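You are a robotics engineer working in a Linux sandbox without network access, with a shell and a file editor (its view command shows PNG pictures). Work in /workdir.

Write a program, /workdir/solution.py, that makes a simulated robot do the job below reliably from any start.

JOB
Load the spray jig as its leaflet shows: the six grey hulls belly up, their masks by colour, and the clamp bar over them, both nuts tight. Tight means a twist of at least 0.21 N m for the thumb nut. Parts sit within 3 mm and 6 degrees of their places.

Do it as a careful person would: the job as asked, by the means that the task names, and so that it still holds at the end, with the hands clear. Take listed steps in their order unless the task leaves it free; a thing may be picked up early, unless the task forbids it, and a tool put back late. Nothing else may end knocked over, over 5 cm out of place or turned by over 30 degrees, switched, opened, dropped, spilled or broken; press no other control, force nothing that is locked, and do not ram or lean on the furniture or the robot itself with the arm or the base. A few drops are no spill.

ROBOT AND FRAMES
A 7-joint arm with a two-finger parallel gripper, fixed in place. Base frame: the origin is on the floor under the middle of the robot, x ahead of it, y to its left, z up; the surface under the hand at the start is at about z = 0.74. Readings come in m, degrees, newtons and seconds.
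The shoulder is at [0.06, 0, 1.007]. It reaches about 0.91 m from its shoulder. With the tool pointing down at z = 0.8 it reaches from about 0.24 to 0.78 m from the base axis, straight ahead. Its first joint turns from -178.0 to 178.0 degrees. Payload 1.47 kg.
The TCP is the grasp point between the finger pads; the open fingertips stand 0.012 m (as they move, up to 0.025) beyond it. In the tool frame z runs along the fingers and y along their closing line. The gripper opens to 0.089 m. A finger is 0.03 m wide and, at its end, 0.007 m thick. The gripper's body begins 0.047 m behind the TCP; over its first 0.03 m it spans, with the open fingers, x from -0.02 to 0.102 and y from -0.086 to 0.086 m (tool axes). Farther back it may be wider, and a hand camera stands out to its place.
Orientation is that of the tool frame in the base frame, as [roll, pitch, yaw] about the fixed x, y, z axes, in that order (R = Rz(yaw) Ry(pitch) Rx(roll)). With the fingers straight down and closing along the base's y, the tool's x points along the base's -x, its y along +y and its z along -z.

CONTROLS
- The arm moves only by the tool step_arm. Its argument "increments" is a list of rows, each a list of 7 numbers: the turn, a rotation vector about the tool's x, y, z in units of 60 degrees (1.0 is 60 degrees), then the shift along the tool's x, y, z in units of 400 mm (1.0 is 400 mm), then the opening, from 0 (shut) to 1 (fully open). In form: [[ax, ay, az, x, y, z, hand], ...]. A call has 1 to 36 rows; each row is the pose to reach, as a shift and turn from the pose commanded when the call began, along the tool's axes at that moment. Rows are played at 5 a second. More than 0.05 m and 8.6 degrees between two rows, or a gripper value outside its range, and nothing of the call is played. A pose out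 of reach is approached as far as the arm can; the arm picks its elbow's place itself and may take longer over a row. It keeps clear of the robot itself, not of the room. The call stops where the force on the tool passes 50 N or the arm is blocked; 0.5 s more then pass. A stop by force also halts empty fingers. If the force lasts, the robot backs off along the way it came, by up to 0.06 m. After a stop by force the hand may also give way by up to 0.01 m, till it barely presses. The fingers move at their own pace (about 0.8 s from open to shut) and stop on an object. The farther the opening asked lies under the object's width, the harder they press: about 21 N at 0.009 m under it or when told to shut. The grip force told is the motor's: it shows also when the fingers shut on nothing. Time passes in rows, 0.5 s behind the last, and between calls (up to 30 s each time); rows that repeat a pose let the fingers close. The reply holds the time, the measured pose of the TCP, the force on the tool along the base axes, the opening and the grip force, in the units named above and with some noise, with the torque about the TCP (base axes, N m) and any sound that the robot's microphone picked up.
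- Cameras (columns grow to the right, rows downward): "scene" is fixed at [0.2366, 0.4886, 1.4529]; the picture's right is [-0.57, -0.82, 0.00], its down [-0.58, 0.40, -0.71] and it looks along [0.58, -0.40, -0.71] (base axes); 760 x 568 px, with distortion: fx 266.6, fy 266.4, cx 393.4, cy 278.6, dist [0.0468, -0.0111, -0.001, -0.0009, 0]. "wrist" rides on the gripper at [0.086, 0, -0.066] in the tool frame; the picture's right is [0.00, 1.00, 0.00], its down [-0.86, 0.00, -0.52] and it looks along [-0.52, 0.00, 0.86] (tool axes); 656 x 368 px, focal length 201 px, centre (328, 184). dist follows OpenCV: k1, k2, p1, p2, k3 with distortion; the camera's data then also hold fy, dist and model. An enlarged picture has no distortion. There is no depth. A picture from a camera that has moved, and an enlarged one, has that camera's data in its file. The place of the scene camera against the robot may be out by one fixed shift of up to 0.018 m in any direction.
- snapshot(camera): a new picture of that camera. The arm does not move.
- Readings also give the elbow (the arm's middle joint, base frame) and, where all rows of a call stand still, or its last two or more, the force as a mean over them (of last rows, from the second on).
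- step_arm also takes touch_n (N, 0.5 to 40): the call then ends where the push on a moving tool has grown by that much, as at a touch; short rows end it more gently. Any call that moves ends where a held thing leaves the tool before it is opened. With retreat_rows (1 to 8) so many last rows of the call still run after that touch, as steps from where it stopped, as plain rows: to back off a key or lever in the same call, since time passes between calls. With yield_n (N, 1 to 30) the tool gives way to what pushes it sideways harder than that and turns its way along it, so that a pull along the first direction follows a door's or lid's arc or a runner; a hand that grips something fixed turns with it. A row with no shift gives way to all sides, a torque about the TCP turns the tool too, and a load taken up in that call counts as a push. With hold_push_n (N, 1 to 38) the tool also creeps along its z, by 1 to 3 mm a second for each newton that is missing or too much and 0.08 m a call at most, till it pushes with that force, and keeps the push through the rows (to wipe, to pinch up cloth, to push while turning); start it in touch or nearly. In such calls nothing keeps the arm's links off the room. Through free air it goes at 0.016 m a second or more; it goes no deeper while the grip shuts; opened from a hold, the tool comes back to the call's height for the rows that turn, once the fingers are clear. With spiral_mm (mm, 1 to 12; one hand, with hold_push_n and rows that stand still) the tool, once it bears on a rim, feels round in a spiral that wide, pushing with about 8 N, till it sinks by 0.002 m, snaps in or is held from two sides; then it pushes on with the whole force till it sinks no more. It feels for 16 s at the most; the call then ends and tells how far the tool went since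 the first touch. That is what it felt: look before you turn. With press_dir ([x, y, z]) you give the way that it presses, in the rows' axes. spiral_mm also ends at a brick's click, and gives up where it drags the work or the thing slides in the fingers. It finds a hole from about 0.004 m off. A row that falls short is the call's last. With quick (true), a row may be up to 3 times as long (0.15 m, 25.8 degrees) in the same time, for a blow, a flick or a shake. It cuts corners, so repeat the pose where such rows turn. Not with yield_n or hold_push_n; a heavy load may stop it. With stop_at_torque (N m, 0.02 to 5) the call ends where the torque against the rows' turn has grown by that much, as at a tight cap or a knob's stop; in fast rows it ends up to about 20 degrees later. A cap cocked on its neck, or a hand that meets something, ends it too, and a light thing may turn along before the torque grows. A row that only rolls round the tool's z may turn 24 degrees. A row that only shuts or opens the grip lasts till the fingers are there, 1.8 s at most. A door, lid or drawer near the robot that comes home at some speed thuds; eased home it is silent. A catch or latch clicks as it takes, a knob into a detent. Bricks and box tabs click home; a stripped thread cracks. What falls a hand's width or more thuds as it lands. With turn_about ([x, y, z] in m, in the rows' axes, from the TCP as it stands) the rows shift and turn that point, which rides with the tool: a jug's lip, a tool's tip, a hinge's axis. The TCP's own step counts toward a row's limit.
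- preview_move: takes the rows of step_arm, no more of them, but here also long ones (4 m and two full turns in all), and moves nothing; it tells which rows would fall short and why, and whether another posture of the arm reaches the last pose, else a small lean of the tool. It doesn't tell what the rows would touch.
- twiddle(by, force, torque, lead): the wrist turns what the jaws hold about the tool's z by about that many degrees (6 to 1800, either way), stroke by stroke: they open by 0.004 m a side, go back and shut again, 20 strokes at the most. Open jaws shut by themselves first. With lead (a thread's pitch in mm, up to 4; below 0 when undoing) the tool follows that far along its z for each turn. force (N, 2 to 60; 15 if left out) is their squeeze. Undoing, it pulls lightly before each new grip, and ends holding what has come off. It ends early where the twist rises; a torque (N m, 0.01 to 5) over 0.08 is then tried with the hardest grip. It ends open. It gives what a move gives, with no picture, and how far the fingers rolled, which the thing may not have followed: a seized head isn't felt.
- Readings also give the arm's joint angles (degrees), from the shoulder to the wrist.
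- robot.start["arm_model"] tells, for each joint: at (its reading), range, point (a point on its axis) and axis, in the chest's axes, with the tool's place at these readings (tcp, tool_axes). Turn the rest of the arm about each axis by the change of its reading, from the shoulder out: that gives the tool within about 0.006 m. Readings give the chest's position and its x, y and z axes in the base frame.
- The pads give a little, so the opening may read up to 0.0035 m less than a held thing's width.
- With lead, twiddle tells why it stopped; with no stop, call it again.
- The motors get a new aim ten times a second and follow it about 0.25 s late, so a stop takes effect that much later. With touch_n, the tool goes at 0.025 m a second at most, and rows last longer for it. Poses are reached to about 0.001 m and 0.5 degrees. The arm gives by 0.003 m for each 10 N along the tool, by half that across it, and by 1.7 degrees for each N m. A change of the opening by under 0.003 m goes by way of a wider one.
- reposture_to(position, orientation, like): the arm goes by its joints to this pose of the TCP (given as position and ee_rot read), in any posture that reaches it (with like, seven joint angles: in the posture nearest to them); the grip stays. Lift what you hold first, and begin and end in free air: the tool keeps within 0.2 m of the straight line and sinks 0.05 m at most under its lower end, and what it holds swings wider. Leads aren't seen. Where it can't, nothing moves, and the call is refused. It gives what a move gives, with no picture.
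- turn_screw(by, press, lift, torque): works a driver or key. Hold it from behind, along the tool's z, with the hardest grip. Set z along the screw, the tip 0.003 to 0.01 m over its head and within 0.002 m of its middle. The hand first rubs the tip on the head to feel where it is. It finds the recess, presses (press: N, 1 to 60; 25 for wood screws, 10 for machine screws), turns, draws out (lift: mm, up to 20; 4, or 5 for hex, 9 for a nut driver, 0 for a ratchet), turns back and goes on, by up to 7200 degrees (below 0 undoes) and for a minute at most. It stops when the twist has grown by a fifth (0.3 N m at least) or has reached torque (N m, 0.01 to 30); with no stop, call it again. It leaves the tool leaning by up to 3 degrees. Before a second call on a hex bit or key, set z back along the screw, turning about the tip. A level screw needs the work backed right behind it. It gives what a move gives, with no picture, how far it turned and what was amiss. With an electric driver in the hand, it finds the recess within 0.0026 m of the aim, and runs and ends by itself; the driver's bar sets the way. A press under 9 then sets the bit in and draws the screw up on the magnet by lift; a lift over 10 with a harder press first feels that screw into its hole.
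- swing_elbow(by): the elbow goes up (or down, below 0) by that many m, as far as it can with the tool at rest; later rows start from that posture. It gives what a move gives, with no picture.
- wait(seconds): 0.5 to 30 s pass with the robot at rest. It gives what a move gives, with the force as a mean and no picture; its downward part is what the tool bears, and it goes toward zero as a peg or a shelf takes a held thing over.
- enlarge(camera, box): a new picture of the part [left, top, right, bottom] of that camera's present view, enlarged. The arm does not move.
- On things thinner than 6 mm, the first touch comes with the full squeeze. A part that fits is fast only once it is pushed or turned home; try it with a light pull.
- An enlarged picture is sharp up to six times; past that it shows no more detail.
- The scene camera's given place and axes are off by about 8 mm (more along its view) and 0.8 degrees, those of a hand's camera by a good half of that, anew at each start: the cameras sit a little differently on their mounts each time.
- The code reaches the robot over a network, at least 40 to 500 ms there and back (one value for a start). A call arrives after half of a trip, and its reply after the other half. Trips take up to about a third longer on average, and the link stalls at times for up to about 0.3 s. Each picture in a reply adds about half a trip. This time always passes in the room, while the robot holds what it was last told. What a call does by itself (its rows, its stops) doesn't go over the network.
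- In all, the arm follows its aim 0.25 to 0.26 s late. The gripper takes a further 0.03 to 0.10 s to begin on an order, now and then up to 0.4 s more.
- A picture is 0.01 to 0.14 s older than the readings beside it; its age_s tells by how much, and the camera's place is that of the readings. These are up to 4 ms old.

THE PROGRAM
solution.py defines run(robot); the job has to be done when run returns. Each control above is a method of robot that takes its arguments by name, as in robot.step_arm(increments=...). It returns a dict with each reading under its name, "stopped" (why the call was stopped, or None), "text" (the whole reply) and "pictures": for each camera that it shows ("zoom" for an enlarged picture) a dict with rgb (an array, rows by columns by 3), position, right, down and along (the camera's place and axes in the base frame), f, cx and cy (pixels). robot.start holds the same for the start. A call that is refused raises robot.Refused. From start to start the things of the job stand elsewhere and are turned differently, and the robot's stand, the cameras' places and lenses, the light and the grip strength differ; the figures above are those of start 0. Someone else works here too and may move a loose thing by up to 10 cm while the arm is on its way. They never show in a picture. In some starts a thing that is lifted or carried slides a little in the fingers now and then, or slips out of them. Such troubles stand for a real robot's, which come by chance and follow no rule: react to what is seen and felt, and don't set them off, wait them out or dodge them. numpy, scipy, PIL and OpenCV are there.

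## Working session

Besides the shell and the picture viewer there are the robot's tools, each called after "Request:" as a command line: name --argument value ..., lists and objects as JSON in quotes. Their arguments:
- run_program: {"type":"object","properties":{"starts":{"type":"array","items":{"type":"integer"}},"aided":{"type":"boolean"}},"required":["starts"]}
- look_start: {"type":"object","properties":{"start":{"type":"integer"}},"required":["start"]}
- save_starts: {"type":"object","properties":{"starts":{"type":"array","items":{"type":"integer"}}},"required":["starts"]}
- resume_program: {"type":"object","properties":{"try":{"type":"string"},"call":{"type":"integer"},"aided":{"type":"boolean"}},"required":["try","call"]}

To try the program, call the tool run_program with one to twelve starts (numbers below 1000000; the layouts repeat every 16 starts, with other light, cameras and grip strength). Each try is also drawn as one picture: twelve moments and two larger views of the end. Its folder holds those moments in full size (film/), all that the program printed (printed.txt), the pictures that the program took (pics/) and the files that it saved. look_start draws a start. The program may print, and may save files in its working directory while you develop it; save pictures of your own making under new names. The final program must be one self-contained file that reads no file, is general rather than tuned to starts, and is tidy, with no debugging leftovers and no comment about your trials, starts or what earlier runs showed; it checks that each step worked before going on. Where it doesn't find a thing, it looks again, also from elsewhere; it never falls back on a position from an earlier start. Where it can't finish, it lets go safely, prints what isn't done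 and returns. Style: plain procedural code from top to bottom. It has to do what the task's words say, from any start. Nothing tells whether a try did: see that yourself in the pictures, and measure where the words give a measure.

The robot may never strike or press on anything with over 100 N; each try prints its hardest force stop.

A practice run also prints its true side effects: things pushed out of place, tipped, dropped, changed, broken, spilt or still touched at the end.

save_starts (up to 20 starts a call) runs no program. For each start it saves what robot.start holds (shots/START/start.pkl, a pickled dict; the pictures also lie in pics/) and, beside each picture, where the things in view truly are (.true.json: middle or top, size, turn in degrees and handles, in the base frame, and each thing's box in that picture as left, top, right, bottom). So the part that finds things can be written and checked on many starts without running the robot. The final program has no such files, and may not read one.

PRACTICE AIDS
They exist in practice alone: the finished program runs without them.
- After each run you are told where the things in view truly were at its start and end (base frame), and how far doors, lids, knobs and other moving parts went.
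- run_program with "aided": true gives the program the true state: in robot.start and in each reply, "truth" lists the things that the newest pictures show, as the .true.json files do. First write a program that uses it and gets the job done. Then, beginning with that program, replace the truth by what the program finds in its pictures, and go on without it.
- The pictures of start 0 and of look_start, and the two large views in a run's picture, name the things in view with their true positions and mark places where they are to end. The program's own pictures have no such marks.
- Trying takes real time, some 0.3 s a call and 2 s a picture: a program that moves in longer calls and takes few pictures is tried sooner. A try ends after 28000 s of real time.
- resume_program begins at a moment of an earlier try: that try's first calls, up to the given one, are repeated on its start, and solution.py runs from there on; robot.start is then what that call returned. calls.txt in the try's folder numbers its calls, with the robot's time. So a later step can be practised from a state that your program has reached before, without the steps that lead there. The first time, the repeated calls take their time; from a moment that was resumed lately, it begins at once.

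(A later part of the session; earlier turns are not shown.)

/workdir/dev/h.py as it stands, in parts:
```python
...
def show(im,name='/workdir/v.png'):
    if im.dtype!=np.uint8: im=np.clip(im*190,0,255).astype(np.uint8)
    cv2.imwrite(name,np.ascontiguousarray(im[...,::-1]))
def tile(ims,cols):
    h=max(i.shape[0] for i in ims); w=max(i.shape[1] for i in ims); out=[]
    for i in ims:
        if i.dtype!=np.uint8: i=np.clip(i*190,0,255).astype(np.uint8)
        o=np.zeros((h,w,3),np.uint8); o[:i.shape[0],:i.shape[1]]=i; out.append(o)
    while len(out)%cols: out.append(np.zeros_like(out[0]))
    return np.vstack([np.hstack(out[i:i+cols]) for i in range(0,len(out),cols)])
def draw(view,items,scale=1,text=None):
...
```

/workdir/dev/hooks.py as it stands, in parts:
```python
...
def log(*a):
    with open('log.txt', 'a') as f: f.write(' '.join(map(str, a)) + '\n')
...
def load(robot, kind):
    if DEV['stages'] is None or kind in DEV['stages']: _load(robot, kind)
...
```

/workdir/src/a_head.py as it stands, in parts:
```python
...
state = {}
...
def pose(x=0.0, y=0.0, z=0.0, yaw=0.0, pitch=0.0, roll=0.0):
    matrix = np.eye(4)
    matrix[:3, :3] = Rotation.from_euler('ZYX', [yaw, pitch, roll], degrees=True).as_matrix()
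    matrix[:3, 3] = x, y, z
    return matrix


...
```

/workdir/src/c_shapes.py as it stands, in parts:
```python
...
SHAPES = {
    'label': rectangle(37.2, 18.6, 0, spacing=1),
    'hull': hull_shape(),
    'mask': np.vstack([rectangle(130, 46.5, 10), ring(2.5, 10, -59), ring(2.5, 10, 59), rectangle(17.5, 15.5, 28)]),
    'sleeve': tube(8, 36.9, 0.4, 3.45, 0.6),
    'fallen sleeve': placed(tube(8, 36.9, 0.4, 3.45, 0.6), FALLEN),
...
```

View /workdir/runs/012_start100/film.png

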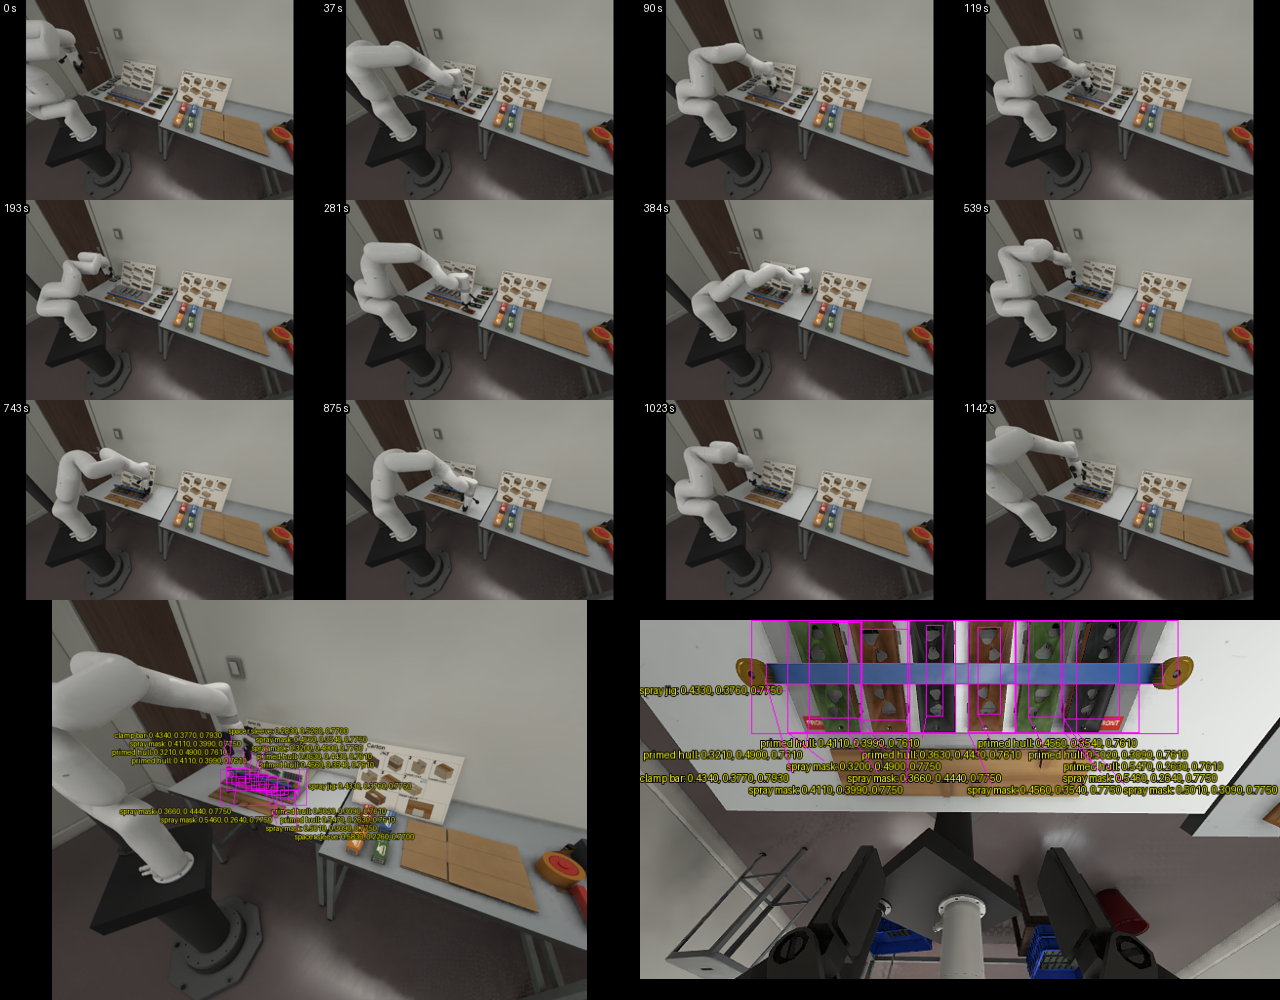

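```bash
cd /workdir && L=runs/012_start100/log.txt; sed -n '455,$p' $L | grep -n -v '^  c\|^  photo' | cut -c1-170 | grep -v 'seated$' | head -70; n=$(grep -n '> screw_down' $L | head -1 | cut -d: -f1); sed -n "$((n-8)),$((n+175))p" $L | sed 's/step //; s/ q\[.*\] m/ m/' | cut -c1-150 | awk 'NR<30 || (NR>50 && NR<112) || NR>165'
```

```text
1:> follow_jig t488
6:< follow_jig jig [-5.2 -6.1] 0.41
7:> load t493
8:> choose t493
9:< choose seating_plan bar blue [  -4.5 -115.8  753.8] y0.4 l0.0 tool [  -4.5 -115.8  776.1] y-179.6 l0.0 hy180 open 31
10:> look_at_bar t493
15:< look_at_bar [  -4.9 -116.   753.4] y0.4 l0.0
16:> pick_up t495
21:> put_in_place t505
22:> lower t505
25:  search v065 bar s0.88 [ -4.9  -6.6 821.8] y0.2 l0.7 moved [-0.  -0.1 -0.5  0.   0.7 -0.2]
32:< lower goal [ -5.2  -6.1 789. ] y0.4 l0.0 GAP -1.0
36:  search v066 bar s0.87 [ -4.6  -5.4 789.5] y0.4 l0.1 moved [ 0.1 -0.1  1.5 -0.  -0.4  0.1]
37:< put_in_place seated 15
38:> follow_jig t516
43:< follow_jig jig [-5.2 -6.1] 0.41
44:> load t522
45:> choose t522
46:< choose seating_plan washer grey [  21.1 -171.4  749.6] y-0.0 l0.0 tool [  21.1 -171.4  774.3] y90.0 l0.0 hy90 open 35
49:  search v069 washer s0.71 [  20.6 -169.9  752.6] y-0.0 l0.5 moved [-0.5  1.5  3.  -0.5  0.1  0. ]
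50:  search v069 washer s0.71 [  20.6 -169.7  753. ] y-0.0 l0.2 moved [-0.   0.3  0.4  0.3  0.   0. ]
51:> pick_up t527
56:> put_in_place t534
57:> lower t534
60:  search v070 washer s0.85 [-216.5   -7.1  822.3] y90.4 l0.8 moved [-0.1 -0.3 -0.2  0.1  0.8  0. ]
63:< lower goal [-217.2   -7.6  797. ] y90.4 l0.0 GAP -0.3
67:  search v071 washer s0.68 [-217.8   -8.1  797.1] y90.4 l0.3 moved [ 0.1  0.5  0.4  0.2 -0.2  0. ]
68:  search v071 washer s0.68 [-218.    -8.1  797.3] y90.4 l0.5 moved [ 0.   0.2  0.2  0.2 -0.  -0. ]
69:< put_in_place seated 16
70:> choose t545
71:< choose seating_plan washer grey [ -29.6 -171.7  749.9] y-0.0 l0.0 tool [ -29.6 -171.7  774.6] y90.0 l0.0 hy90 open 35
74:  search v072 washer s0.70 [ -29.4 -169.9  753.2] y0.0 l0.1 moved [ 0.2  1.8  3.3 -0.1 -0.   0. ]
75:  search v072 washer s0.70 [ -29.4 -169.9  753.2] y0.0 l0.1 moved [ 0.  0.  0.  0. -0.  0.]
76:> pick_up t551
81:> put_in_place t558
82:> lower t558
85:  search v073 washer s0.75 [205.3  -4.7 822.6] y-89.6 l0.0 moved [-0.   0.1 -0.4  0.3 -0.5 -0. ]
88:< lower goal [206.8  -4.6 797. ] y-89.6 l0.0 GAP -0.1
92:  search v074 washer s0.67 [207.4  -4.2 796.8] y-89.6 l0.3 moved [-0.   0.3 -0.1  0.  -0.1  0. ]
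93:  search v074 washer s0.67 [207.4  -4.2 796.9] y-89.6 l0.3 moved [ 0.  0.  0.  0. -0.  0.]
94:< put_in_place seated 17
95:> follow_jig t568
100:< follow_jig jig [-5.2 -6.1] 0.41
101:> load t574
102:> choose t574
103:< choose seating_plan nut brass [  75.3 -195.2  739.8] y0.0 l0.0 tool [  75.3 -195.2  773.8] y75.0 l0.0 hy75 open 41
106:  search v077 nut s0.27 [  73.2 -194.6  739.8] y-0.0 l3.5 moved [-2.1  0.5 -0.1  3.4 -0.8  0. ]
107:  search v077 nut s0.58 [  73.9 -190.   744.1] y-0.5 l18.5 moved [ 0.8  4.8  4.1 15.1  1.3 -0.8]
108:> choose t578
109:< choose seating_plan nut brass [-176.1 -187.1  743.8] y-0.0 l0.0 tool [-176.1 -187.1  773.8] y120.0 l0.0 hy120 open 41
112:  search v078 nut s0.61 [-175.4 -185.9  746.4] y-0.0 l0.3 moved [ 0.7  1.2  2.6 -0.   0.3 -0. ]
113:  search v078 nut s0.61 [-175.5 -185.8  746.6] y-0.0 l0.4 moved [-0.1  0.1  0.2  0.2  0.1 -0. ]
114:> pick_up t583
119:> put_in_place t594
120:> lower t594
123:  search v079 nut s0.58 [206.1  -5.8 821.7] y-104.5 l0.0 moved [ 0.2 -0.2 -0.4 -0.4 -0.5  0. ]
126:< lower goal [206.8  -4.6 801. ] y-104.6 l0.0 GAP 5.8
127:> screw_down t602
190:  search v080 nut s0.55 [207.4  -5.3 801. ] y0.4 l0.3 moved [ 0.5 -0.7 -3.   0.2 -0.2  0. ]
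285:TROUBLE screw_down a nut would not get tight
286:TROUBLE put_in_place a nut would not get tight
287:> let_go t814
290:> follow_jig t817
295:< follow_jig jig [-5.2 -6.1] 0.41
296:> survey t822
306:< survey board [  -4.1 -143.5  740. ] y0.4 l0.0 
325:      nut brass s0.56 [  75.1 -194.9  739.6] y0.0 l0.0 
326:> choose t844
327:< choose seating_plan nut brass [  75.1 -194.9  739.6] y0.0 l0.0 tool [  75.1 -194.9  773.6] y75.0 l0.0 hy75 open 41
330:  search v086 nut s0.32 [  73.7 -193.6  739. ] y0.2 l8.9 moved [-1.4  1.2 -0.6  8.6  2.3  0.1]
> put_in_place t594
> lower t594
  c331 t599 24 [206.6  -5.4 851.3] hy45.7 l0.2 F[-0.9  0.1  0. ] Tz0.02 w27.8/28 m0.50,51,22  
  photo v079 c332 zoom 4.1
  search v079 nut s0.58 [206.1  -5.8 821.7] y-104.5 l0.0 moved [ 0.2 -0.2 -0.4 -0.4 -0.5  0. ]
  c333 t600 2 [207.1  -4.1 842.4] hy45.7 l0.4 F[ 0.6 -0.1  0.1] Tz0.00 w27.8/28 m0.50,50,23  
  c334 t602 3 [207.2  -4.4 836.6] hy45.8 l0.4 F[ 0.3  0.8 -0.1] Tz0.02 w27.8/28 m0.50,49,23 touch stopped in row 3: the force on the tool changed by a
< lower goal [206.8  -4.6 801. ] y-104.6 l0.0 GAP 5.8
> screw_down t602
  c335 t605 13 [206.7  -5.4 836.5] hy-58.5 l0.4 F[-0.5  0.1  2.7] Tz0.00 w27.8/29 m0.50,50,127 hold_ stop_ 
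  c336 t606 1 [207.1  -5.5 835.2] hy-58.6 l0.4 F[0.  0.3 0.3] Tz0.01 w37.5/0 m0.50,50,127  
  c337 t609 12 [207.1  -5.3 835.8] hy-158.4 l0.4 F[ 0.9 -0.3 -0.3] Tz0.01 w37.5/0 m0.50,50,-132  
  c338 t610 2 [207.4  -4.8 827.5] hy-159.2 l0.4 F[0.3 0.1 0.3] Tz0.01 w38.1/0 m0.50,49,-131  
  c339 t611 1 [205.7  -4.3 827.9] hy-159.2 l0.4 F[ 0.3 -1.2  0.3] Tz0.01 w38.1/0 m0.50,49,-131  
  c340 t612 1 [207.4  -5.1 827.4] hy-159.2 l0.4 F[-0.3  0.6  0.1] Tz0.01 w38.1/0 m0.50,49,-131  
  c341 t612 1 [206.8  -4.  827.4] hy-159.2 l0.4 F[-0.1 -0.3  0.3] Tz-0.02 w38.1/0 m0.50,49,-131  
  c342 t613 1 [206.9  -4.1 827.5] hy-159.2 l0.4 F[-0.3 -0.3  0.3] Tz0.02 w38.1/0 m0.50,49,-131  
  c343 t614 1 [207.4  -4.4 827.7] hy-159.2 l0.1 F[-1.2 -1.3  2. ] Tz0.01 w27.9/11 m0.50,49,-131  
  c344 t622 33 [206.1  -4.4 826.8] hy-63.4 l0.4 F[-0.9 -0.1  0.8] Tz-0.01 w27.6/11 m0.50,48,132 hold_ stop_ 
  c345 t623 1 [206.2  -4.4 826.8] hy-63.4 l0.4 F[-0.2  0.2  0.1] Tz-0.01 w38.1/0 m0.50,48,132  
  c346 t626 12 [207.6  -4.3 826.5] hy-158.8 l0.4 F[0.4 0.5 0.5] Tz0.01 w38.1/0 m0.50,48,-132  
  c347 t627 2 [207.7  -5.  827.8] hy-159.1 l0.4 F[ 0.3 -0.1 -0.1] Tz0.03 w38.1/0 m0.50,48,-132  
  c348 t627 1 [206.1  -4.6 827.6] hy-159.1 l0.4 F[-0.3  0.4 -0.1] Tz-0.01 w38.1/0 m0.50,48,-131  
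  c349 t628 1 [207.2  -4.1 827.8] hy-159.1 l0.4 F[ 0.1 -0.1 -0.6] Tz0.03 w38.1/0 m0.50,48,-131  
  c350 t629 1 [206.9  -5.6 827.8] hy-159.1 l0.4 F[ 0.  -0.7  0. ] Tz-0.05 w38.1/0 m0.50,48,-132  
  c351 t630 1 [206.5  -4.4 827.9] hy-159.1 l0.4 F[0.  0.2 0.3] Tz0.00 w38.1/0 m0.50,48,-131  
  c352 t631 1 [206.7  -4.7 827.8] hy-159.1 l0.3 F[-0.2  0.7  0.5] Tz-0.04 w27.5/13 m0.50,48,-131  
  c353 t639 33 [206.8  -4.9 827. ] hy-63.5 l0.4 F[-0.6  2.4  3.1] Tz0.03 w27.5/14 m0.50,48,131 hold_ stop_ 
  c354 t640 1 [207.1  -4.9 825.3] hy-63.6 l0.4 F[-0.4  0.1  0.5] Tz-0.03 w38.1/0 m0.50,49,132  
  c376 t679 1 [207.3  -4.7 827.5] hy-159.3 l0.3 F[-0.5 -0.3  0.2] Tz-0.02 w28.1/13 m0.50,49,-131  
  c377 t686 33 [206.5  -4.6 826.3] hy-63.3 l0.5 F[-3.  -0.7  3.2] Tz0.04 w28.1/13 m0.50,48,131 hold_ stop_ 
  c378 t688 1 [206.5  -4.6 826.2] hy-63.4 l0.5 F[-0.6 -0.3 -0.2] Tz0.00 w37.9/0 m0.50,48,131  
  c379 t691 12 [207.   -4.  825.9] hy-159.3 l0.4 F[ 0.2 -0.1 -0.4] Tz-0.03 w37.9/0 m0.50,48,-131  
  c380 t692 2 [206.9  -4.8 826.7] hy-159.3 l0.2 F[-0.3 -1.2 -0.3] Tz0.00 w37.9/0 m0.50,49,-131  
  c381 t693 1 [207.   -4.7 826.8] hy-159.3 l0.2 F[-0.9 -0.2  0.9] Tz-0.01 w27.8/13 m0.50,49,-131  
  c382 t700 33 [206.5  -4.8 825.6] hy-63.2 l0.3 F[-3.4 -1.2  2.6] Tz0.03 w27.5/13 m0.50,49,131 hold_ stop_ 
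  c383 t702 1 [206.5  -4.8 825.6] hy-63.2 l0.3 F[ 0.5 -0.3 -0.2] Tz0.01 w38.1/0 m0.50,49,131  
  c384 t705 12 [207.3  -4.4 824.8] hy-159.0 l0.2 F[ 0.4 -0.5 -0.5] Tz-0.03 w38.1/0 m0.50,48,-132  
  c385 t706 2 [207.1  -4.2 826.5] hy-159.3 l0.1 F[ 0.5 -0.8 -0.1] Tz-0.02 w38.1/0 m0.50,48,-131  
  c386 t707 1 [207.2  -4.6 826.5] hy-159.4 l0.1 F[-1.7 -1.9  0.4] Tz-0.02 w27.8/13 m0.50,48,-131  
  c387 t714 33 [206.4  -4.6 825.2] hy-63.3 l0.2 F[-2.6 -2.6  2.9] Tz0.00 w27.8/13 m0.50,48,132 hold_ stop_ 
  c388 t716 1 [206.4  -4.6 825.2] hy-63.2 l0.1 F[ 0.5 -0.5  0.3] Tz0.00 w37.9/0 m0.50,48,132  
  c389 t719 12 [206.6  -4.8 823.9] hy-158.6 l0.1 F[-0.5  0.4  0.9] Tz0.00 w37.9/0 m0.50,48,-132  
  c390 t720 2 [207.1  -3.9 826.4] hy-158.9 l0.1 F[ 0.  -0.2  0.6] Tz-0.02 w37.9/0 m0.50,48,-132  
  c391 t721 1 [206.3  -4.1 827.6] hy-159.4 l0.1 F[-0.5  0.4 -0.3] Tz0.00 w37.9/0 m0.50,48,-131  
  c392 t722 1 [206.6  -5.  827.8] hy-159.4 l0.2 F[ 0.1 -0.2 -0.3] Tz0.02 w37.9/0 m0.50,48,-131  
  c393 t724 1 [207.3  -4.8 827.8] hy-159.4 l0.2 F[0.2 0.6 0. ] Tz0.01 w28.0/13 m0.50,48,-132  
  c394 t730 33 [206.8  -4.9 826.6] hy-10.8 l0.4 F[ 1.5 -0.4  0.1] Tz0.05 w27.7/14 m0.50,49,79 hold_ stop_ stopped in row 27: the torque grew by the am
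  c395 t731 1 [206.8  -4.9 826.6] hy-10.8 l0.4 F[1.  0.1 0.4] Tz-0.03 w38.4/0 m0.50,49,79  
  photo v080 c396 zoom 4.3
  search v080 nut s0.55 [207.4  -5.3 801. ] y0.4 l0.3 moved [ 0.5 -0.7 -3.   0.2 -0.2  0. ]
  c397 t732 1 [206.8  -4.9 826.6] hy-10.8 l0.4 F[ 0.  -0.7 -0.5] Tz0.00 w38.4/0 m0.50,49,79  
  c398 t734 10 [206.6  -5.1 826.2] hy-158.6 l0.4 F[-1.   0.4 -0.4] Tz0.06 w38.4/0 m0.50,49,-132  
  c399 t736 2 [207.1  -5.3 827.8] hy-159.2 l0.2 F[-0.3 -0.3  0.3] Tz-0.02 w38.4/0 m0.50,49,-132  
  c400 t736 1 [207.6  -3.9 827.5] hy-159.2 l0.2 F[-0.1  0.3 -0.8] Tz0.00 w38.4/0 m0.50,49,-132  
  c401 t737 1 [206.8  -4.3 828.7] hy-159.2 l0.1 F[-0.2 -0.1  0.1] Tz-0.01 w38.4/0 m0.50,49,-132  
  c402 t738 1 [207.   -4.8 828.4] hy-159.3 l0.2 F[-0.4 -1.3 -0.3] Tz-0.03 w27.4/28 m0.50,49,-132  
  c403 t739 1 [207.   -4.8 828.4] hy-161.7 l0.2 F[-1.  -2.   2.2] Tz0.15 w27.4/28 m0.50,49,-129  
  c404 t740 1 [207.   -4.8 828.4] hy-164.8 l0.2 F[-1.2 -2.3  0.5] Tz0.16 w27.4/28 m0.50,49,-126  
  c405 t741 1 [207.1  -4.7 828.5] hy-168.1 l0.3 F[-1.5 -3.9  0.2] Tz0.20 w27.4/27 m0.50,49,-123  
  c406 t742 1 [207.6  -4.7 828.5] hy-170.9 l0.2 F[-1.3 -2.8  2.3] Tz0.12 w27.4/28 m0.50,49,-120  
  c407 t743 1 [207.3  -4.8 828.5] hy-174.0 l0.1 F[-1.6 -3.2  2.2] Tz0.21 w27.4/27 m0.50,49,-117  
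  c408 t743 1 [207.3  -4.8 828.5] hy-177.0 l0.2 F[-2.4 -2.4  2.3] Tz0.19 w27.9/28 m0.50,49,-114  
  c409 t744 1 [207.   -4.8 828.4] hy179.9 l0.1 F[ 0.1 -2.7 -0.6] Tz0.14 w27.9/28 m0.50,49,-111  
  c410 t745 1 [206.6  -4.9 828.4] hy177.2 l0.1 F[-1.1 -3.4  1.3] Tz0.18 w27.9/28 m0.50,49,-108  
  c411 t746 1 [205.9  -4.9 828.1] hy174.0 l0.2 F[-2.8 -3.3  2.1] Tz0.17 w27.9/28 m0.50,49,-105  
  c412 t747 1 [206.3  -4.9 828.1] hy171.1 l0.2 F[-2.2 -1.6  0.9] Tz0.18 w27.6/28 m0.50,49,-102  
  c413 t748 1 [206.4  -4.9 828. ] hy168.4 l0.4 F[-2.3 -2.7  0.9] Tz0.24 w27.6/28 m0.50,49,-99  
  c414 t748 1 [206.2  -4.8 828. ] hy165.5 l0.1 F[-1.7 -2.3  1.1] Tz0.25 w27.8/28 m0.50,49,-96  
  c415 t749 1 [206.   -4.9 828. ] hy162.2 l0.0 F[-0.7 -0.4 -0.2] Tz0.18 w27.8/28 m0.50,49,-93  
  c416 t750 1 [206.   -4.7 828. ] hy159.2 l0.1 F[-0.3  0.6  0.4] Tz0.19 w27.8/28 m0.50,49,-90  
  c417 t751 1 [205.7  -4.6 828. ] hy156.1 l0.1 F[ 0.7 -0.7  0. ] Tz0.22 w27.8/28 m0.50,49,-87  
  c418 t752 1 [205.6  -4.5 828. ] hy153.3 l0.1 F[0.1 0.2 0.8] Tz0.21 w27.5/27 m0.50,49,-84  
  c419 t752 1 [205.9  -4.6 828. ] hy150.2 l0.1 F[-0.3 -0.4 -0.3] Tz0.32 w27.5/28 m0.50,49,-81  
  c420 t754 wait 0 [205.9  -4.5 828. ] hy150.0 l0.1 F[0.6 1.  0. ] Tz0.16 w27.5/28 m0.50,49,-81 secon 
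  c421 t755 wait 0 [205.9  -4.6 828. ] hy149.9 l0.1 F[1.4 0.3 0. ] Tz0.03 w27.5/28 m0.50,49,-81 secon 
  c422 t756 wait 0 [205.9  -4.5 827.9] hy149.9 l0.1 F[-2.8 -1.5  1.2] Tz0.10 w27.5/28 m0.50,49,-81 secon 
  c423 t757 1 [205.4  -4.3 828.1] hy147.4 l0.1 F[-0.1  0.2 -0.2] Tz0.28 w28.0/28 m0.50,49,-78  
  c424 t757 1 [205.4  -4.2 828.1] hy144.0 l0.1 F[ 0.7 -0.4  0.1] Tz0.24 w28.0/28 m0.50,49,-75  
  c425 t758 1 [205.3  -4.  828.1] hy141.1 l0.1 F[ 1.   0.2 -0.7] Tz0.18 w28.0/28 m0.50,49,-72  
  c426 t759 1 [205.4  -3.9 828.1] hy138.1 l0.1 F[ 1.  -0.6 -0.6] Tz0.22 w27.4/28 m0.50,49,-69  
  c427 t760 1 [205.9  -4.1 828.1] hy135.3 l0.2 F[-2.6 -0.1  0.9] Tz0.17 w27.4/28 m0.50,49,-66  
  c428 t761 1 [206.1  -4.4 828.1] hy132.3 l0.2 F[-0.4  1.   0.3] Tz0.25 w27.8/28 m0.50,49,-63  
  c429 t762 1 [206.   -4.1 828.1] hy129.0 l0.2 F[-0.2 -0.5 -0.2] Tz0.19 w27.8/28 m0.50,49,-60  
  c430 t762 1 [206.1  -4.  828. ] hy126.4 l0.3 F[ 1.1  0.8 -0.1] Tz0.16 w27.8/28 m0.50,49,-57  
  c431 t763 1 [206.3  -4.1 827.9] hy123.3 l0.3 F[-3.1  0.7  1.6] Tz0.12 w27.8/28 m0.50,49,-54  
  c432 t764 1 [206.4  -4.3 828.1] hy120.3 l0.0 F[-1.9 -2.2  0.2] Tz0.18 w27.4/28 m0.50,49,-51  
  c433 t765 1 [206.1  -3.9 828. ] hy117.4 l0.0 F[0.3 0.4 0.5] Tz0.23 w27.9/28 m0.50,49,-48  
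  c434 t766 1 [206.2  -3.9 828. ] hy114.1 l0.0 F[0.3 0.  0. ] Tz0.20 w27.9/28 m0.50,49,-45  
  c435 t766 1 [206.4  -4.1 827.9] hy111.2 l0.1 F[ 0.6 -0.8  0. ] Tz0.25 w27.9/27 m0.50,49,-42  
  c490 t814 3 [209.1  -6.5 873.2] hy-39.3 l0.2 F[0.6 1.  0.2] Tz0.02 w37.7/0 m0.51,55,108  
TROUBLE screw_down a nut would not get tight
TROUBLE put_in_place a nut would not get tight
> let_go t814
  c491 t816 1 [209.1  -6.5 873.2] hy-39.3 l0.2 F[-0.2  0.1  0.1] Tz-0.01 w42.2/0 m0.51,55,108  
  c492 t817 2 [209.1  -6.5 873.2] hy-39.3 l0.2 F[ 0.8 -0.6  0.4] Tz0.04 w42.2/0 m0.51,55,108  
> follow_jig t817
  c493 t822 22 [ -0.8 -98.8 977.6] hy90.0 l0.5 F[-0.4  0.3 -0.2] Tz-0.01 w88.5/0 m0.42,64,0  
  c494 t822 1 [ -0.6 -98.7 977.5] hy90.0 l0.5 F[0.5 0.1 0.1] Tz-0.02 w88.5/0 m0.42,64,0  
  photo v081 c495 zoom 5.9
  photo v082 c496 zoom 5.9
< follow_jig jig [-5.2 -6.1] 0.41
> survey t822
  c497 t827 18 [279.1  15.8 971.9] hy0.1 l21.7 F[ 0.8  0.  -0.1] Tz-0.01 w88.5/0 m0.54,61,79  
  c498 t828 1 [279.   15.7 972. ] hy0.1 l21.7 F[ 0.4 -0.7 -0.4] Tz0.00 w88.5/0 m0.54,61,79  
  photo v083 c499 zoom 1.8
  c500 t836 18 [  -1.  -128.1  970. ] hy89.9 l0.3 F[0.3 1.  0.5] Tz0.03 w88.5/0 m0.39,62,0  
  c501 t836 1 [  -1.  -127.8  969.9] hy89.9 l0.3 F[0.5 0.1 0.1] Tz-0.02 w88.5/0 m0.39,62,0  
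  photo v084 c502 zoom 1.5
```

```bash
cd /workdir && cat > dev/lg.sh <<'EOF'
#!/bin/bash
# lg.sh run pattern before after [occurrence]
L=runs/$1/log.txt; n=$(grep -n -- "$2" $L | sed -n "${5:-1}p" | cut -d: -f1)
sed -n "$((n-$3>0?n-$3:1)),$((n+$4))p" $L | grep -v 'seated$' | sed 's/step //; s/stopped in //; s/; the commanded pose.*//; s/the force on the tool changed by as much as was asked/TOUCH/; s/  */ /g' | cut -c1-${W:-190}
EOF
chmod +x dev/lg.sh; dev/lg.sh 012_start104 TROUBLE 32 14; echo; dev/lg.sh 012_start104 TROUBLE 8 2 3;  echo; dev/lg.sh 012_start104 TROUBLE 8 2 6
```

```text
< lower goal [152.6 2.9 752. ] y90.2 l0.0 GAP -0.0
 c43 t89 1 [152.3 3.1 781.5] hy-89.9 l4.2 F[ 0.8 0.2 -0.9] Tz0.00 w47.8/0 q[-71 19 30 131 -14 30 149] m0.38,28,135 
 c44 t91 6 [152.6 2.8 825.7] hy-89.9 l4.2 F[ 0. 0.4 -0.5] Tz0.02 w47.8/0 q[-73 13 33 130 -7 36 144] m0.39,35,135 
 photo v014 c45 zoom 2.6
 search v014 hull s0.76 [152.4 2.8 752.1] y90.2 l0.2 moved [-0.3 -0. 0.1 -0. -0.3 0.1]
< put_in_place seated 1
> choose t91
< choose seating_plan hull grey [-306.8 -78. 740.1] y14.1 l0.0 tool [-306.8 -78. 769.1] y14.1 l0.0 hy14 open 54
 c46 t96 21 [-306. -79. 814.7] hy14.0 l0.0 F[0.5 0.2 0.1] Tz-0.02 w53.8/0 q[-24 -19 58 157 27 37 86] m0.25,33,105 
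 photo v015 c47 zoom 2.3
 search v015 hull s0.73 [-306.6 -78.5 740.2] y14.1 l0.0 moved [ 0.1 -0.5 0.1 -0. -0. -0.1]
> pick_up t96
 c48 t98 2 [-306.7 -78.6 800.6] hy14.0 l0.1 F[ 0.3 -0.2 0.5] Tz0.00 w53.8/0 q[-27 -15 61 157 25 33 88] m0.25,30,105 
 c49 t100 7 [-307.6 -78.2 769.7] hy14.0 l0.1 F[0.6 0. 0.1] Tz0.02 w53.8/0 q[-38 -4 70 158 10 23 98] m0.25,22,105 touch 
 c50 t101 1 [-307.5 -78.2 769.8] hy14.0 l0.1 F[ 1.1 -0.2 -0.1] Tz0.03 w40.6/28 q[-38 -4 70 158 10 23 98] m0.25,22,105 
 c51 t103 4 [-308. -77.4 789.4] hy14.0 l0.1 F[ 0.5 -0.5 0.4] Tz0.03 w40.6/28 q[-32 -12 66 157 23 30 89] m0.25,27,105 
> put_in_place t103
> lower t103
 c52 t107 20 [ 88.8 3.5 798.9] hy90.3 l0.4 F[-0.3 0.3 0.6] Tz0.01 w40.6/27 q[-37 10 4 136 0 34 -33] m0.36,34,-33 
 photo v016 c53 zoom 1.9
 search v016 hull s0.71 [ 88.5 4.1 769.2] y90.4 l0.6 moved [-0.2 0.1 -0.2 0.3 0.2 0. ]
 c54 t108 2 [ 88.5 1.3 789.7] hy90.3 l0.4 F[0.5 0.7 0.2] Tz-0.01 w40.6/28 q[-37 11 4 137 -1 32 -33] m0.36,31,-33 
 c55 t109 1 [ 89.1 2.4 789.7] hy89.7 l0.4 F[ 0.2 -0.1 -0.5] Tz-0.01 w40.6/28 q[-37 11 4 137 -1 32 -32] m0.36,31,-33 
 c56 t110 1 [ 88.2 1.5 789.3] hy90.3 l0.4 F[-0.5 -0.3 -0.8] Tz-0.02 w40.6/28 q[-37 11 4 137 -1 32 -33] m0.36,31,-33 
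 c57 t111 1 [ 88.2 1.6 789.4] hy90.3 l0.4 F[-0.2 0.9 -0.6] Tz0.03 w40.6/28 q[-37 11 4 137 -1 32 -33] m0.36,31,-33 
 c58 t112 1 [ 89.4 2.4 789.3] hy89.7 l0.4 F[-0.5 0.4 1. ] Tz0.03 w40.6/28 q[-37 11 4 137 -1 32 -32] m0.36,31,-33 
 c59 t113 3 [ 89.2 1.9 785.2] hy89.9 l0.2 F[-0.1 0. 0.3] Tz-0.02 w40.6/28 q[-41 12 7 137 -3 31 -31] m0.36,31,-32 touch row 3: TOUCH
< lower goal [ 88.6 2.7 752. ] y90.2 l0.0 GAP 3.4
 c60 t130 2 [ 88.4 -1.6 780.3] hy88.5 l1.0 F[ 2.9 -6. 6.5] Tz1.23 w41.3/28 q[-39 12 5 138 -3 29 -30] m0.35,29,-31 hold_ spira press 
 chest position: [0.0001, -0.0, 1.0069]; chest axes: [[1.0, 0.0, 0.0001], [0.0, 1.0, 0.0001], [-0.0001, -0.0001, 1.0]]
 c61 t132 1 [ 88.5 -1.7 780.2] hy88.7 l1.0 F[-0.4 0.7 -0.5] Tz-0.03 w48.0/0 q[-39 12 5 138 -3 29 -30] m0.35,29,-31 
 c62 t133 6 [ 83.5 -4.5 819.6] hy86.5 l0.2 F[0.5 0.4 0.6] Tz-0.03 w48.0/0 q[-38 6 6 138 -1 37 -28] m0.35,36,-29 
TROUBLE put_in_place a move was cut short: the arm fell short
> let_go t133
 c63 t134 1 [ 83.6 -4.2 820.3] hy86.5 l0.2 F[ 0.9 -0.3 -0.4] Tz0.00 w52.1/0 q[-38 5 6 138 -1 37 -28] m0.35,36,-29 
 c64 t136 3 [ 83.1 -4.6 853.2] hy86.5 l0.2 F[-0.5 0.8 -0.4] Tz0.02 w52.1/0 q[-38 1 5 136 0 42 -29] m0.36,42,-29 
> follow_jig t136
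 c65 t138 10 [ 1.7 -99.5 978.7] hy89.6 l0.1 F[-0.8 0.3 1. ] Tz0.00 w88.8/0 q[-36 -35 5 146 3 69 -32] m0.31,68,-29 
 c66 t139 1 [ 1.6 -99.3 978.7] hy89.6 l0.1 F[ 0.6 0.1 -0.3] Tz0.00 w88.8/0 q[-36 -35 5 146 3 69 -32] m0.31,68,-29 
 photo v017 c67 zoom 6.0
 photo v018 c68 zoom 6.0
< follow_jig jig [-7.2 2.2] 0.17
> survey t139
 c69 t143 18 [279.6 15.8 970.6] hy-0.1 l21.9 F[ 0.1 -0.1 -0.7] Tz0.00 w88.8/0 q[-42 9 -2 111 -21 47 59] m0.47,46,59 
 c70 t144 1 [279.5 15.7 970.5] hy-0.1 l21.9 F[-0.3 -0.4 -0.1] Tz0.04 w88.8/0 q[-42 9 -2 111 -21 47 59] m0.47,46,59 
 photo v019 c71 zoom 1.7
 c72 t152 18 [ 1.4 -129. 970.3] hy89.9 l0.3 F[ 0. -0.3 -0.6] Tz0.00 w88.8/0 q[-37 -40 4 151 3 69 -35] m0.29,69,-32 

 c83 t177 4 [-342.6 -3.3 788.9] hy1.1 l0.1 F[ 0.4 0. -0.3] Tz0.01 w40.8/28 q[-82 -21 113 140 33 36 93] m0.33,30,117 
> put_in_place t177
> lower t177
 c84 t182 22 [ 87.9 2.1 799.3] hy90.3 l0.1 F[ 1.4 -0.7 2.9] Tz0.00 w40.8/28 q[-40 10 7 137 -2 34 -32] m0.36,33,-33 
 photo v023 c85 zoom 1.9
 search v023 hull s0.70 [ 87.9 2. 769.4] y90.3 l0.3 moved [-0.1 0. -0.2 -0.2 0.1 0.2]
 c86 t183 2 [ 90.6 5.8 799.4] hy90.2 l0.3 F[-2.2 2.3 19. ] Tz0.04 w40.8/28 q[-44 10 11 136 -4 34 -30] m0.36,33,-32 
TROUBLE lower a move was cut short: the arm fell short
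TROUBLE put_in_place a move was cut short: the arm fell short
> let_go t183
 c87 t184 1 [ 90.7 5.9 799.4] hy90.2 l0.3 F[-1.8 2.7 19.5] Tz-0.02 w40.8/28 q[-44 10 11 136 -4 34 -30] m0.36,33,-32 

 c116 t242 2 [ 90.3 5.5 799.4] hy90.0 l0.4 F[-1. 2.6 18.1] Tz0.08 w40.7/27 q[-45 10 12 136 -4 34 -30] m0.36,33,-32 
TROUBLE lower a move was cut short: the arm fell short
TROUBLE put_in_place a move was cut short: the arm fell short
> let_go t242
 c117 t243 1 [ 90.4 5.6 799.3] hy89.9 l0.5 F[-0.7 0.8 18.9] Tz-0.01 w40.7/27 q[-45 10 12 136 -4 34 -30] m0.36,33,-32 
> set_aside t243
> lower t243
 c118 t249 23 [-390.1 -15.8 779.7] hy169.7 l0.4 F[ 0.3 0.1 -0.9] Tz0.01 w40.7/27 q[ -7 15 40 138 -18 31 -31] m0.35,29,-45 
TROUBLE lower a move was cut short: the arm fell short
TROUBLE set_aside a move was cut short: the arm fell short
 c119 t251 8 [-390.3 -14.6 770.1] hy169.7 l0.4 F[0.3 0.3 1.1] Tz0.02 w40.7/27 q[ -6 17 39 138 -20 30 -30] m0.35,28,-45 touch row 4: TOUCH
```

```bash
cd /workdir && cat > dev/vv.py <<'EOF'
# vv.py cols scale run:n ... -> v.png with the search result drawn
exec(open('/workdir/dev/h.py').read())
def load_view(run,n):
    d=pickle.load(open(f'/workdir/runs/{run}/v{int(n):03d}.pkl','rb')); state.clear(); state.update(d['state']); v=d['view']; v['image']=v['image'].astype(np.float32)/v['white']
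    f=f'/workdir/runs/{run}/s{int(n):03d}.pkl'
    return v,(pickle.load(open(f,'rb')) if os.path.exists(f) else None)
if __name__=='__main__' and len(sys.argv)>3 and sys.argv[0].endswith('vv.py'):
    ims=[]
    for a in sys.argv[3:]:
        run,ns=a.split(':')
        for n in ns.split(','):
            plain=n.endswith('p'); v,s=load_view(run,n.rstrip('p'))
            ims.append(draw(v,[(SHAPES[s['kind']],s['at'])] if s and not plain else [],float(sys.argv[2]),f'{run[-3:]} v{n}'))
    show(tile(ims,int(sys.argv[1])))
EOF
python dev/vv.py 2 1 012_start104:16p,14p,23p 012_start100:23p
```

```text
(no output)
```

View /workdir/v.png

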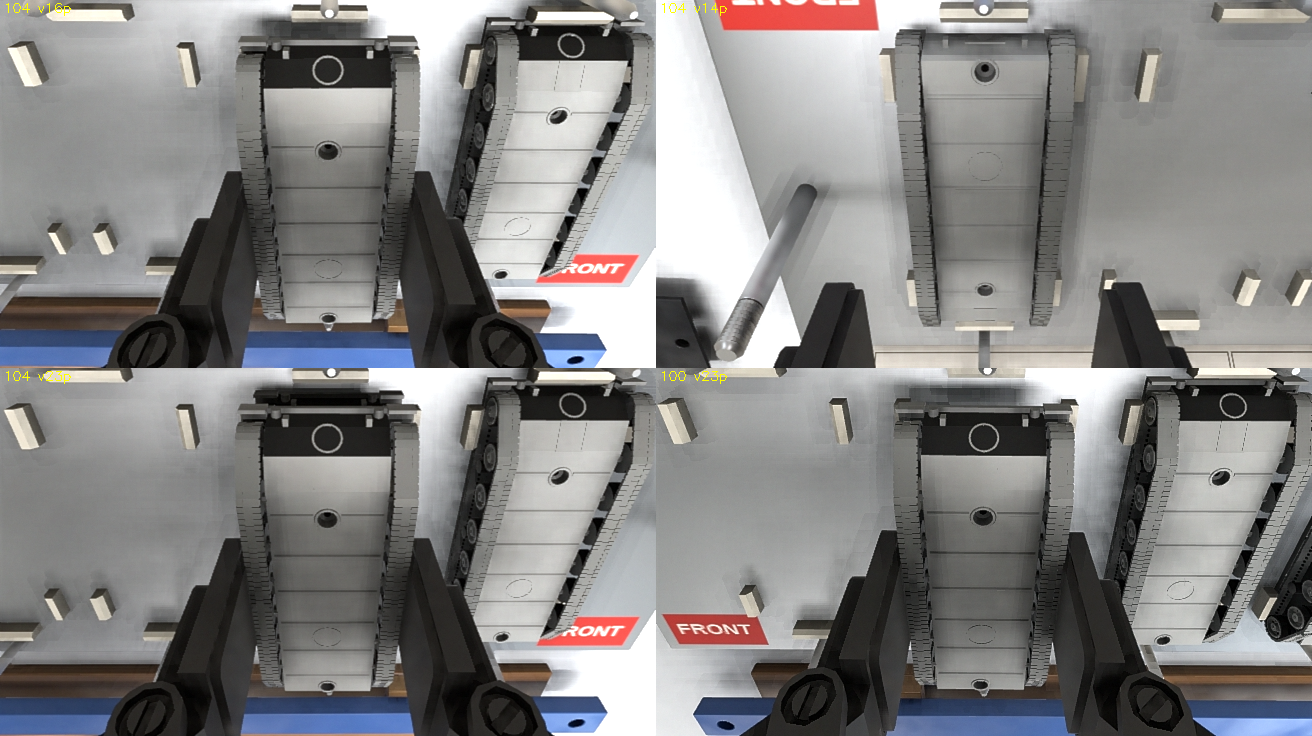

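```bash
cd /workdir && dev/lg.sh 012_start107 TROUBLE 10 3 1; echo; grep -n 'TROUBLE\|< choose\|< lower\|< put' runs/012_start107/log.txt | cut -c1-150 | head -90
```

```text
 photo v024 c86 zoom 2.6
 search v024 hull s0.68 [-315.1 134.9 739.9] y-2.5 l0.2 moved [-1. 0.9 -0.2 0.1 0.2 0.1]
> pick_up t167
 c87 t170 2 [-314.7 134.3 799. ] hy177.4 l0.2 F[-0.3 0.5 -0.8] Tz0.00 w53.9/0 q[ 4 30 22 109 -15 44 -52] m0.48,43,-62 
 c88 t172 7 [-314.8 134. 768.5] hy177.4 l0.2 F[-0.5 0. 0. ] Tz0.03 w53.9/0 q[ 5 33 21 109 -17 41 -51] m0.47,39,-62 touch 
 c89 t173 1 [-315.1 133.7 768.7] hy177.4 l0.2 F[ 1.3 0. -0.2] Tz-0.03 w40.7/19 q[ 5 33 21 109 -17 41 -51] m0.47,39,-62 
 c90 t175 4 [-315.6 134.4 788.9] hy177.4 l0.2 F[ 0.2 -0.3 -0.3] Tz0.03 w40.7/20 q[ 5 31 22 109 -16 43 -52] m0.48,41,-62 
> set_aside t175
> lower t175
 c91 t180 30 [-347.8 -50.7 851.1] hy85.1 l0.1 F[ 0. 0.9 -0.6] Tz0.01 w0.0/16 q[ 4 -1 36 139 1 42 44] m0.35,42,44 row 21: the held thing left the tool
TROUBLE lower a move was cut short: row 21: the held thing left the tool
TROUBLE set_aside a move was cut short: row 21: the held thing left the tool
> let_go t180
 c92 t181 1 [-347.6 -50.7 850.9] hy85.1 l0.1 F[-0.1 -0.6 0.2] Tz-0.05 w0.0/16 q[ 4 -1 36 139 1 42 44] m0.35,42,44 

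61:< choose seating_plan hull grey [-355.6 -173.9  740.1] y147.8 l0.0 tool [-355.6 -173.9  769.1] y147.8 l0.0 hy148 open 54
78:< lower goal [101.3  -2.  752. ] y90.2 l0.0 GAP -0.2
83:< put_in_place seated 1
85:< choose seating_plan hull grey [-343.2  -93.7  740.1] y0.4 l0.0 tool [-343.2  -93.7  769.1] y0.4 l0.0 hy0 open 54
101:< lower goal [ 37.3  -2.2 752. ] y90.2 l0.0 GAP 0.1
106:< put_in_place seated 2
108:< choose seating_plan hull grey [-372.7  -24.6  740.1] y3.5 l0.0 tool [-372.7  -24.6  769.1] y3.5 l0.0 hy3 open 54
124:< lower goal [165.3  -1.8 752. ] y90.2 l0.0 GAP -0.0
129:< put_in_place seated 3
131:< choose seating_plan hull grey [-341.5   41.4  740.1] y-1.4 l0.0 tool [-341.5   41.4  769.1] y-1.4 l0.0 hy-1 open 54
147:< lower goal [-26.7  -2.3 752. ] y90.2 l0.0 GAP 0.1
152:< put_in_place seated 4
154:< choose regrasping_plan hull grey [-314.2  133.9  740.1] y-2.6 l0.0 tool [-314.2  133.9  769.1] y177.4 l0.0 hy177 open 54
166:TROUBLE lower a move was cut short: stopped in row 21: the held thing left the tool; the commanded pose is now the measured one
167:TROUBLE set_aside a move was cut short: stopped in row 21: the held thing left the tool; the commanded pose is now the measured one
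209:< choose regrasping_plan hull grey [-334.2  -52.   740.1] y-61.4 l0.0 tool [-334.2  -52.   769.1] y118.6 l0.0 hy119 open 54
229:< lower goal [-390. -100.  740.] y49.1 l0.0 GAP -0.2
233:< choose seating_plan hull grey [-390.2  -99.1  739.8] y48.9 l0.1 tool [-390.1  -99.1  768.8] y48.9 l0.1 hy49 open 54
250:< lower goal [-90.9  -2.5 752. ] y90.2 l0.0 GAP 0.1
255:< put_in_place seated 5
257:< choose dragging_plan hull grey [-302.6  213.7  740.1] y-3.6 l0.0 tool [-302.6  215.4  779.5] y180.0 l10.0 hy180 open 0
301:< choose dragging_plan hull grey [-371.2  206.2  740.1] y-7.1 l0.0 tool [-371.2  207.8  779.5] y180.0 l10.0 hy180 open 0
311:< choose seating_plan hull grey [-360.  120.  740.] y-6.9 l0.2 tool [-360.  120.  769.] y-6.9 l0.2 hy-7 open 54
332:< lower goal [-154.8   -2.9  752. ] y90.2 l0.0 GAP -0.1
337:< put_in_place seated 6
346:< choose seating_plan mask brown [ 377.3 -153.4  739.9] y8.3 l0.0 tool [ 377.3 -153.4  778.2] y8.3 l0.0 hy8 open 29
366:< lower goal [ 37.2  -2.2 761. ] y90.2 l0.0 GAP 0.0
371:< put_in_place seated 7
373:< choose seating_plan mask black [345.4 -78.8 739.9] y2.2 l0.0 tool [345.4 -78.8 778.2] y2.2 l0.0 hy2 open 29
392:< lower goal [165.2  -1.8 761. ] y90.2 l0.0 GAP 0.1
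397:< put_in_place seated 8
399:< choose seating_plan mask green [328.5  -6.9 740. ] y179.8 l0.0 tool [328.5  -6.9 778.2] y-0.2 l0.0 hy-0 open 29
416:< lower goal [-154.8   -2.8  761. ] y-89.8 l0.0 GAP 0.1
421:< put_in_place seated 9
423:< choose seating_plan mask brown [273.  103.5 740. ] y86.4 l0.0 tool [273.  103.5 778.3] y-3.6 l0.0 hy-4 open 31
435:TROUBLE lower a move was cut short: stopped in row 9: the held thing left the tool; the commanded pose is now the measured one
436:TROUBLE put_in_place a move was cut short: stopped in row 9: the held thing left the tool; the commanded pose is now the measured one
478:< choose seating_plan mask brown [273.6 102.8 740.1] y86.2 l0.0 tool [273.6 102.8 778.3] y-3.8 l0.0 hy-4 open 31
496:< lower goal [-90.8  -2.6 761. ] y-89.8 l0.0 GAP 0.3
501:< put_in_place seated 10
503:< choose seating_plan mask black [384.  121.9 740. ] y174.1 l0.0 tool [384.  121.9 778.2] y84.1 l0.0 hy84 open 31
520:< lower goal [-26.8  -2.4 761. ] y90.2 l0.0 GAP 0.3
525:< put_in_place seated 11
527:< choose seating_plan mask green [384.5 201.  740. ] y172.2 l0.0 tool [382.9 201.2 781.3] y172.2 l15.0 hy172 open 29
546:< lower goal [101.2  -2.  761. ] y90.2 l0.0 GAP 0.2
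551:< put_in_place seated 12
560:< choose seating_plan sleeve cream [ 145.1 -218.2  750. ] y-86.5 l90.0 tool [ 145.3 -212.3  774. ] y-91.9 l40.0 hy268 open 29
578:< lower goal [217.2  -1.6 752. ] y150.2 l0.0 GAP -0.3
584:< put_in_place seated 13
586:< choose seating_plan sleeve cream [-262.     1.5  739.7] y0.0 l0.0 tool [-262.     1.5  785. ] y120.0 l0.0 hy120 open 29
599:TROUBLE lower a move was cut short: stopped in row 9: the held thing left the tool; the commanded pose is now the measured one
600:TROUBLE put_in_place a move was cut short: stopped in row 9: the held thing left the tool; the commanded pose is now the measured one
642:< choose seating_plan sleeve cream [-266.5    3.7  750. ] y-132.6 l90.0 tool [-274.     4.4  773.8] y119.7 l51.6 hy103 open 29
648:TROUBLE choose no sleeve can be reached
689:< choose seating_plan sleeve cream [-266.4    3.3  750. ] y-75.0 l90.0 tool [-273.9    4.   773.8] y119.6 l51.6 hy103 open 29
695:TROUBLE choose no sleeve can be reached
736:< choose seating_plan sleeve cream [-265.9    3.6  750. ] y108.0 l90.0 tool [-273.5    4.2  773.8] y120.4 l51.6 hy103 open 29
754:< lower goal [-206.8   -2.9  752. ] y-74.8 l0.0 GAP 19.6
762:< put_in_place seated 14
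771:< choose seating_plan bar blue [  32.3 -105.9  753.7] y0.3 l0.0 tool [  32.3 -105.9  775.9] y0.3 l0.0 hy0 open 31
790:< lower goal [  5.2  -2.3 789. ] y0.2 l0.0 GAP 3.3
797:< put_in_place seated 14
799:< choose seating_plan bar blue [  5.1  -2.2 791.6] y0.5 l1.9 tool [  4.8  -2.  814.3] y0.5 l1.9 hy1 open 31
805:TROUBLE look_at_bar the bar is not where it was
845:TROUBLE choose no loose bar was found
885:TROUBLE choose no loose bar was found
925:TROUBLE choose no loose bar was found
965:TROUBLE choose no loose bar was found
1005:TROUBLE choose no loose bar was found
1045:TROUBLE choose no loose bar was found
1085:TROUBLE choose no loose bar was found
1125:TROUBLE choose no loose bar was found
1126:TROUBLE load the bar step could not be finished
```

```bash
cd /workdir && ls runs/012_start107 | grep -v pkl; grep -n 'left the tool' -B1 -A1 runs/012_start107/calls.txt | cut -c1-400 | head -20; head -c 1500 runs/012_start107/calls.txt
```

```text
calls.txt
film
film.png
log.txt
pics
printed.txt
solution.py
1 1.0 s step_arm
2 3.1 s reposture_to
3 3.3 s enlarge
4 8.4 s step_arm
5 9.3 s step_arm
6 9.4 s enlarge
7 9.7 s enlarge
8 14.3 s step_arm
9 15.2 s step_arm
10 15.5 s enlarge
11 22.1 s step_arm
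12 22.9 s step_arm
13 23.1 s enlarge
14 27.7 s step_arm
15 28.6 s step_arm
16 28.7 s enlarge
17 35.3 s step_arm
18 36.2 s step_arm
19 36.3 s enlarge
20 42.0 s step_arm
21 42.8 s step_arm
22 43.0 s enlarge
23 46.2 s step_arm
24 47.0 s step_arm
25 47.2 s enlarge
26 54.9 s step_arm
27 55.8 s step_arm
28 55.9 s enlarge
29 63.0 s step_arm
30 63.9 s step_arm
31 64.1 s enlarge
32 71.7 s step_arm
33 71.8 s enlarge
34 73.2 s step_arm
35 75.2 s step_arm
36 76.5 s step_arm
37 78.0 s step_arm
38 83.6 s step_arm
39 83.8 s enlarge
40 85.2 s step_arm
41 86.1 s step_arm
42 87.7 s step_arm
43 88.7 s step_arm
44 90.6 s step_arm
45 90.8 s enlarge
46 95.8 s step_arm
47 96.0 s enlarge
48 97.4 s step_arm
49 99.5 s step_arm
50 101.2 s step_arm
51 102.7 s step_arm
52 108.0 s step_arm
53 108.2 s enlarge
54 109.5 s step_arm
55 111.0 s step_arm
56 112.0 s step_arm
57 113.9 s step_arm
58 114.1 s enlarge
59 118.6 s step_arm
60 118.8 s enlarge
61 120.1 s step_arm
62 122.0 s step_arm
63 123.8 s step_arm
64 125.2 s step_arm
65 130.7 s step_arm
66 130.8 s enlarge
67 132.2 s step_arm
68 133.7 s step_arm
69 134.8 s step_arm
70 136.6 s step_arm
71 136.8 s enlarge
72 142.4 s step_arm
73 142.6 s enlarge
74 143.9 s step_arm
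75 145.8 s step_arm
76 147.5 s step_arm
77 149.0 s step_arm
78 154.5 s step_arm
79 154.6 s enlarge
80 
```

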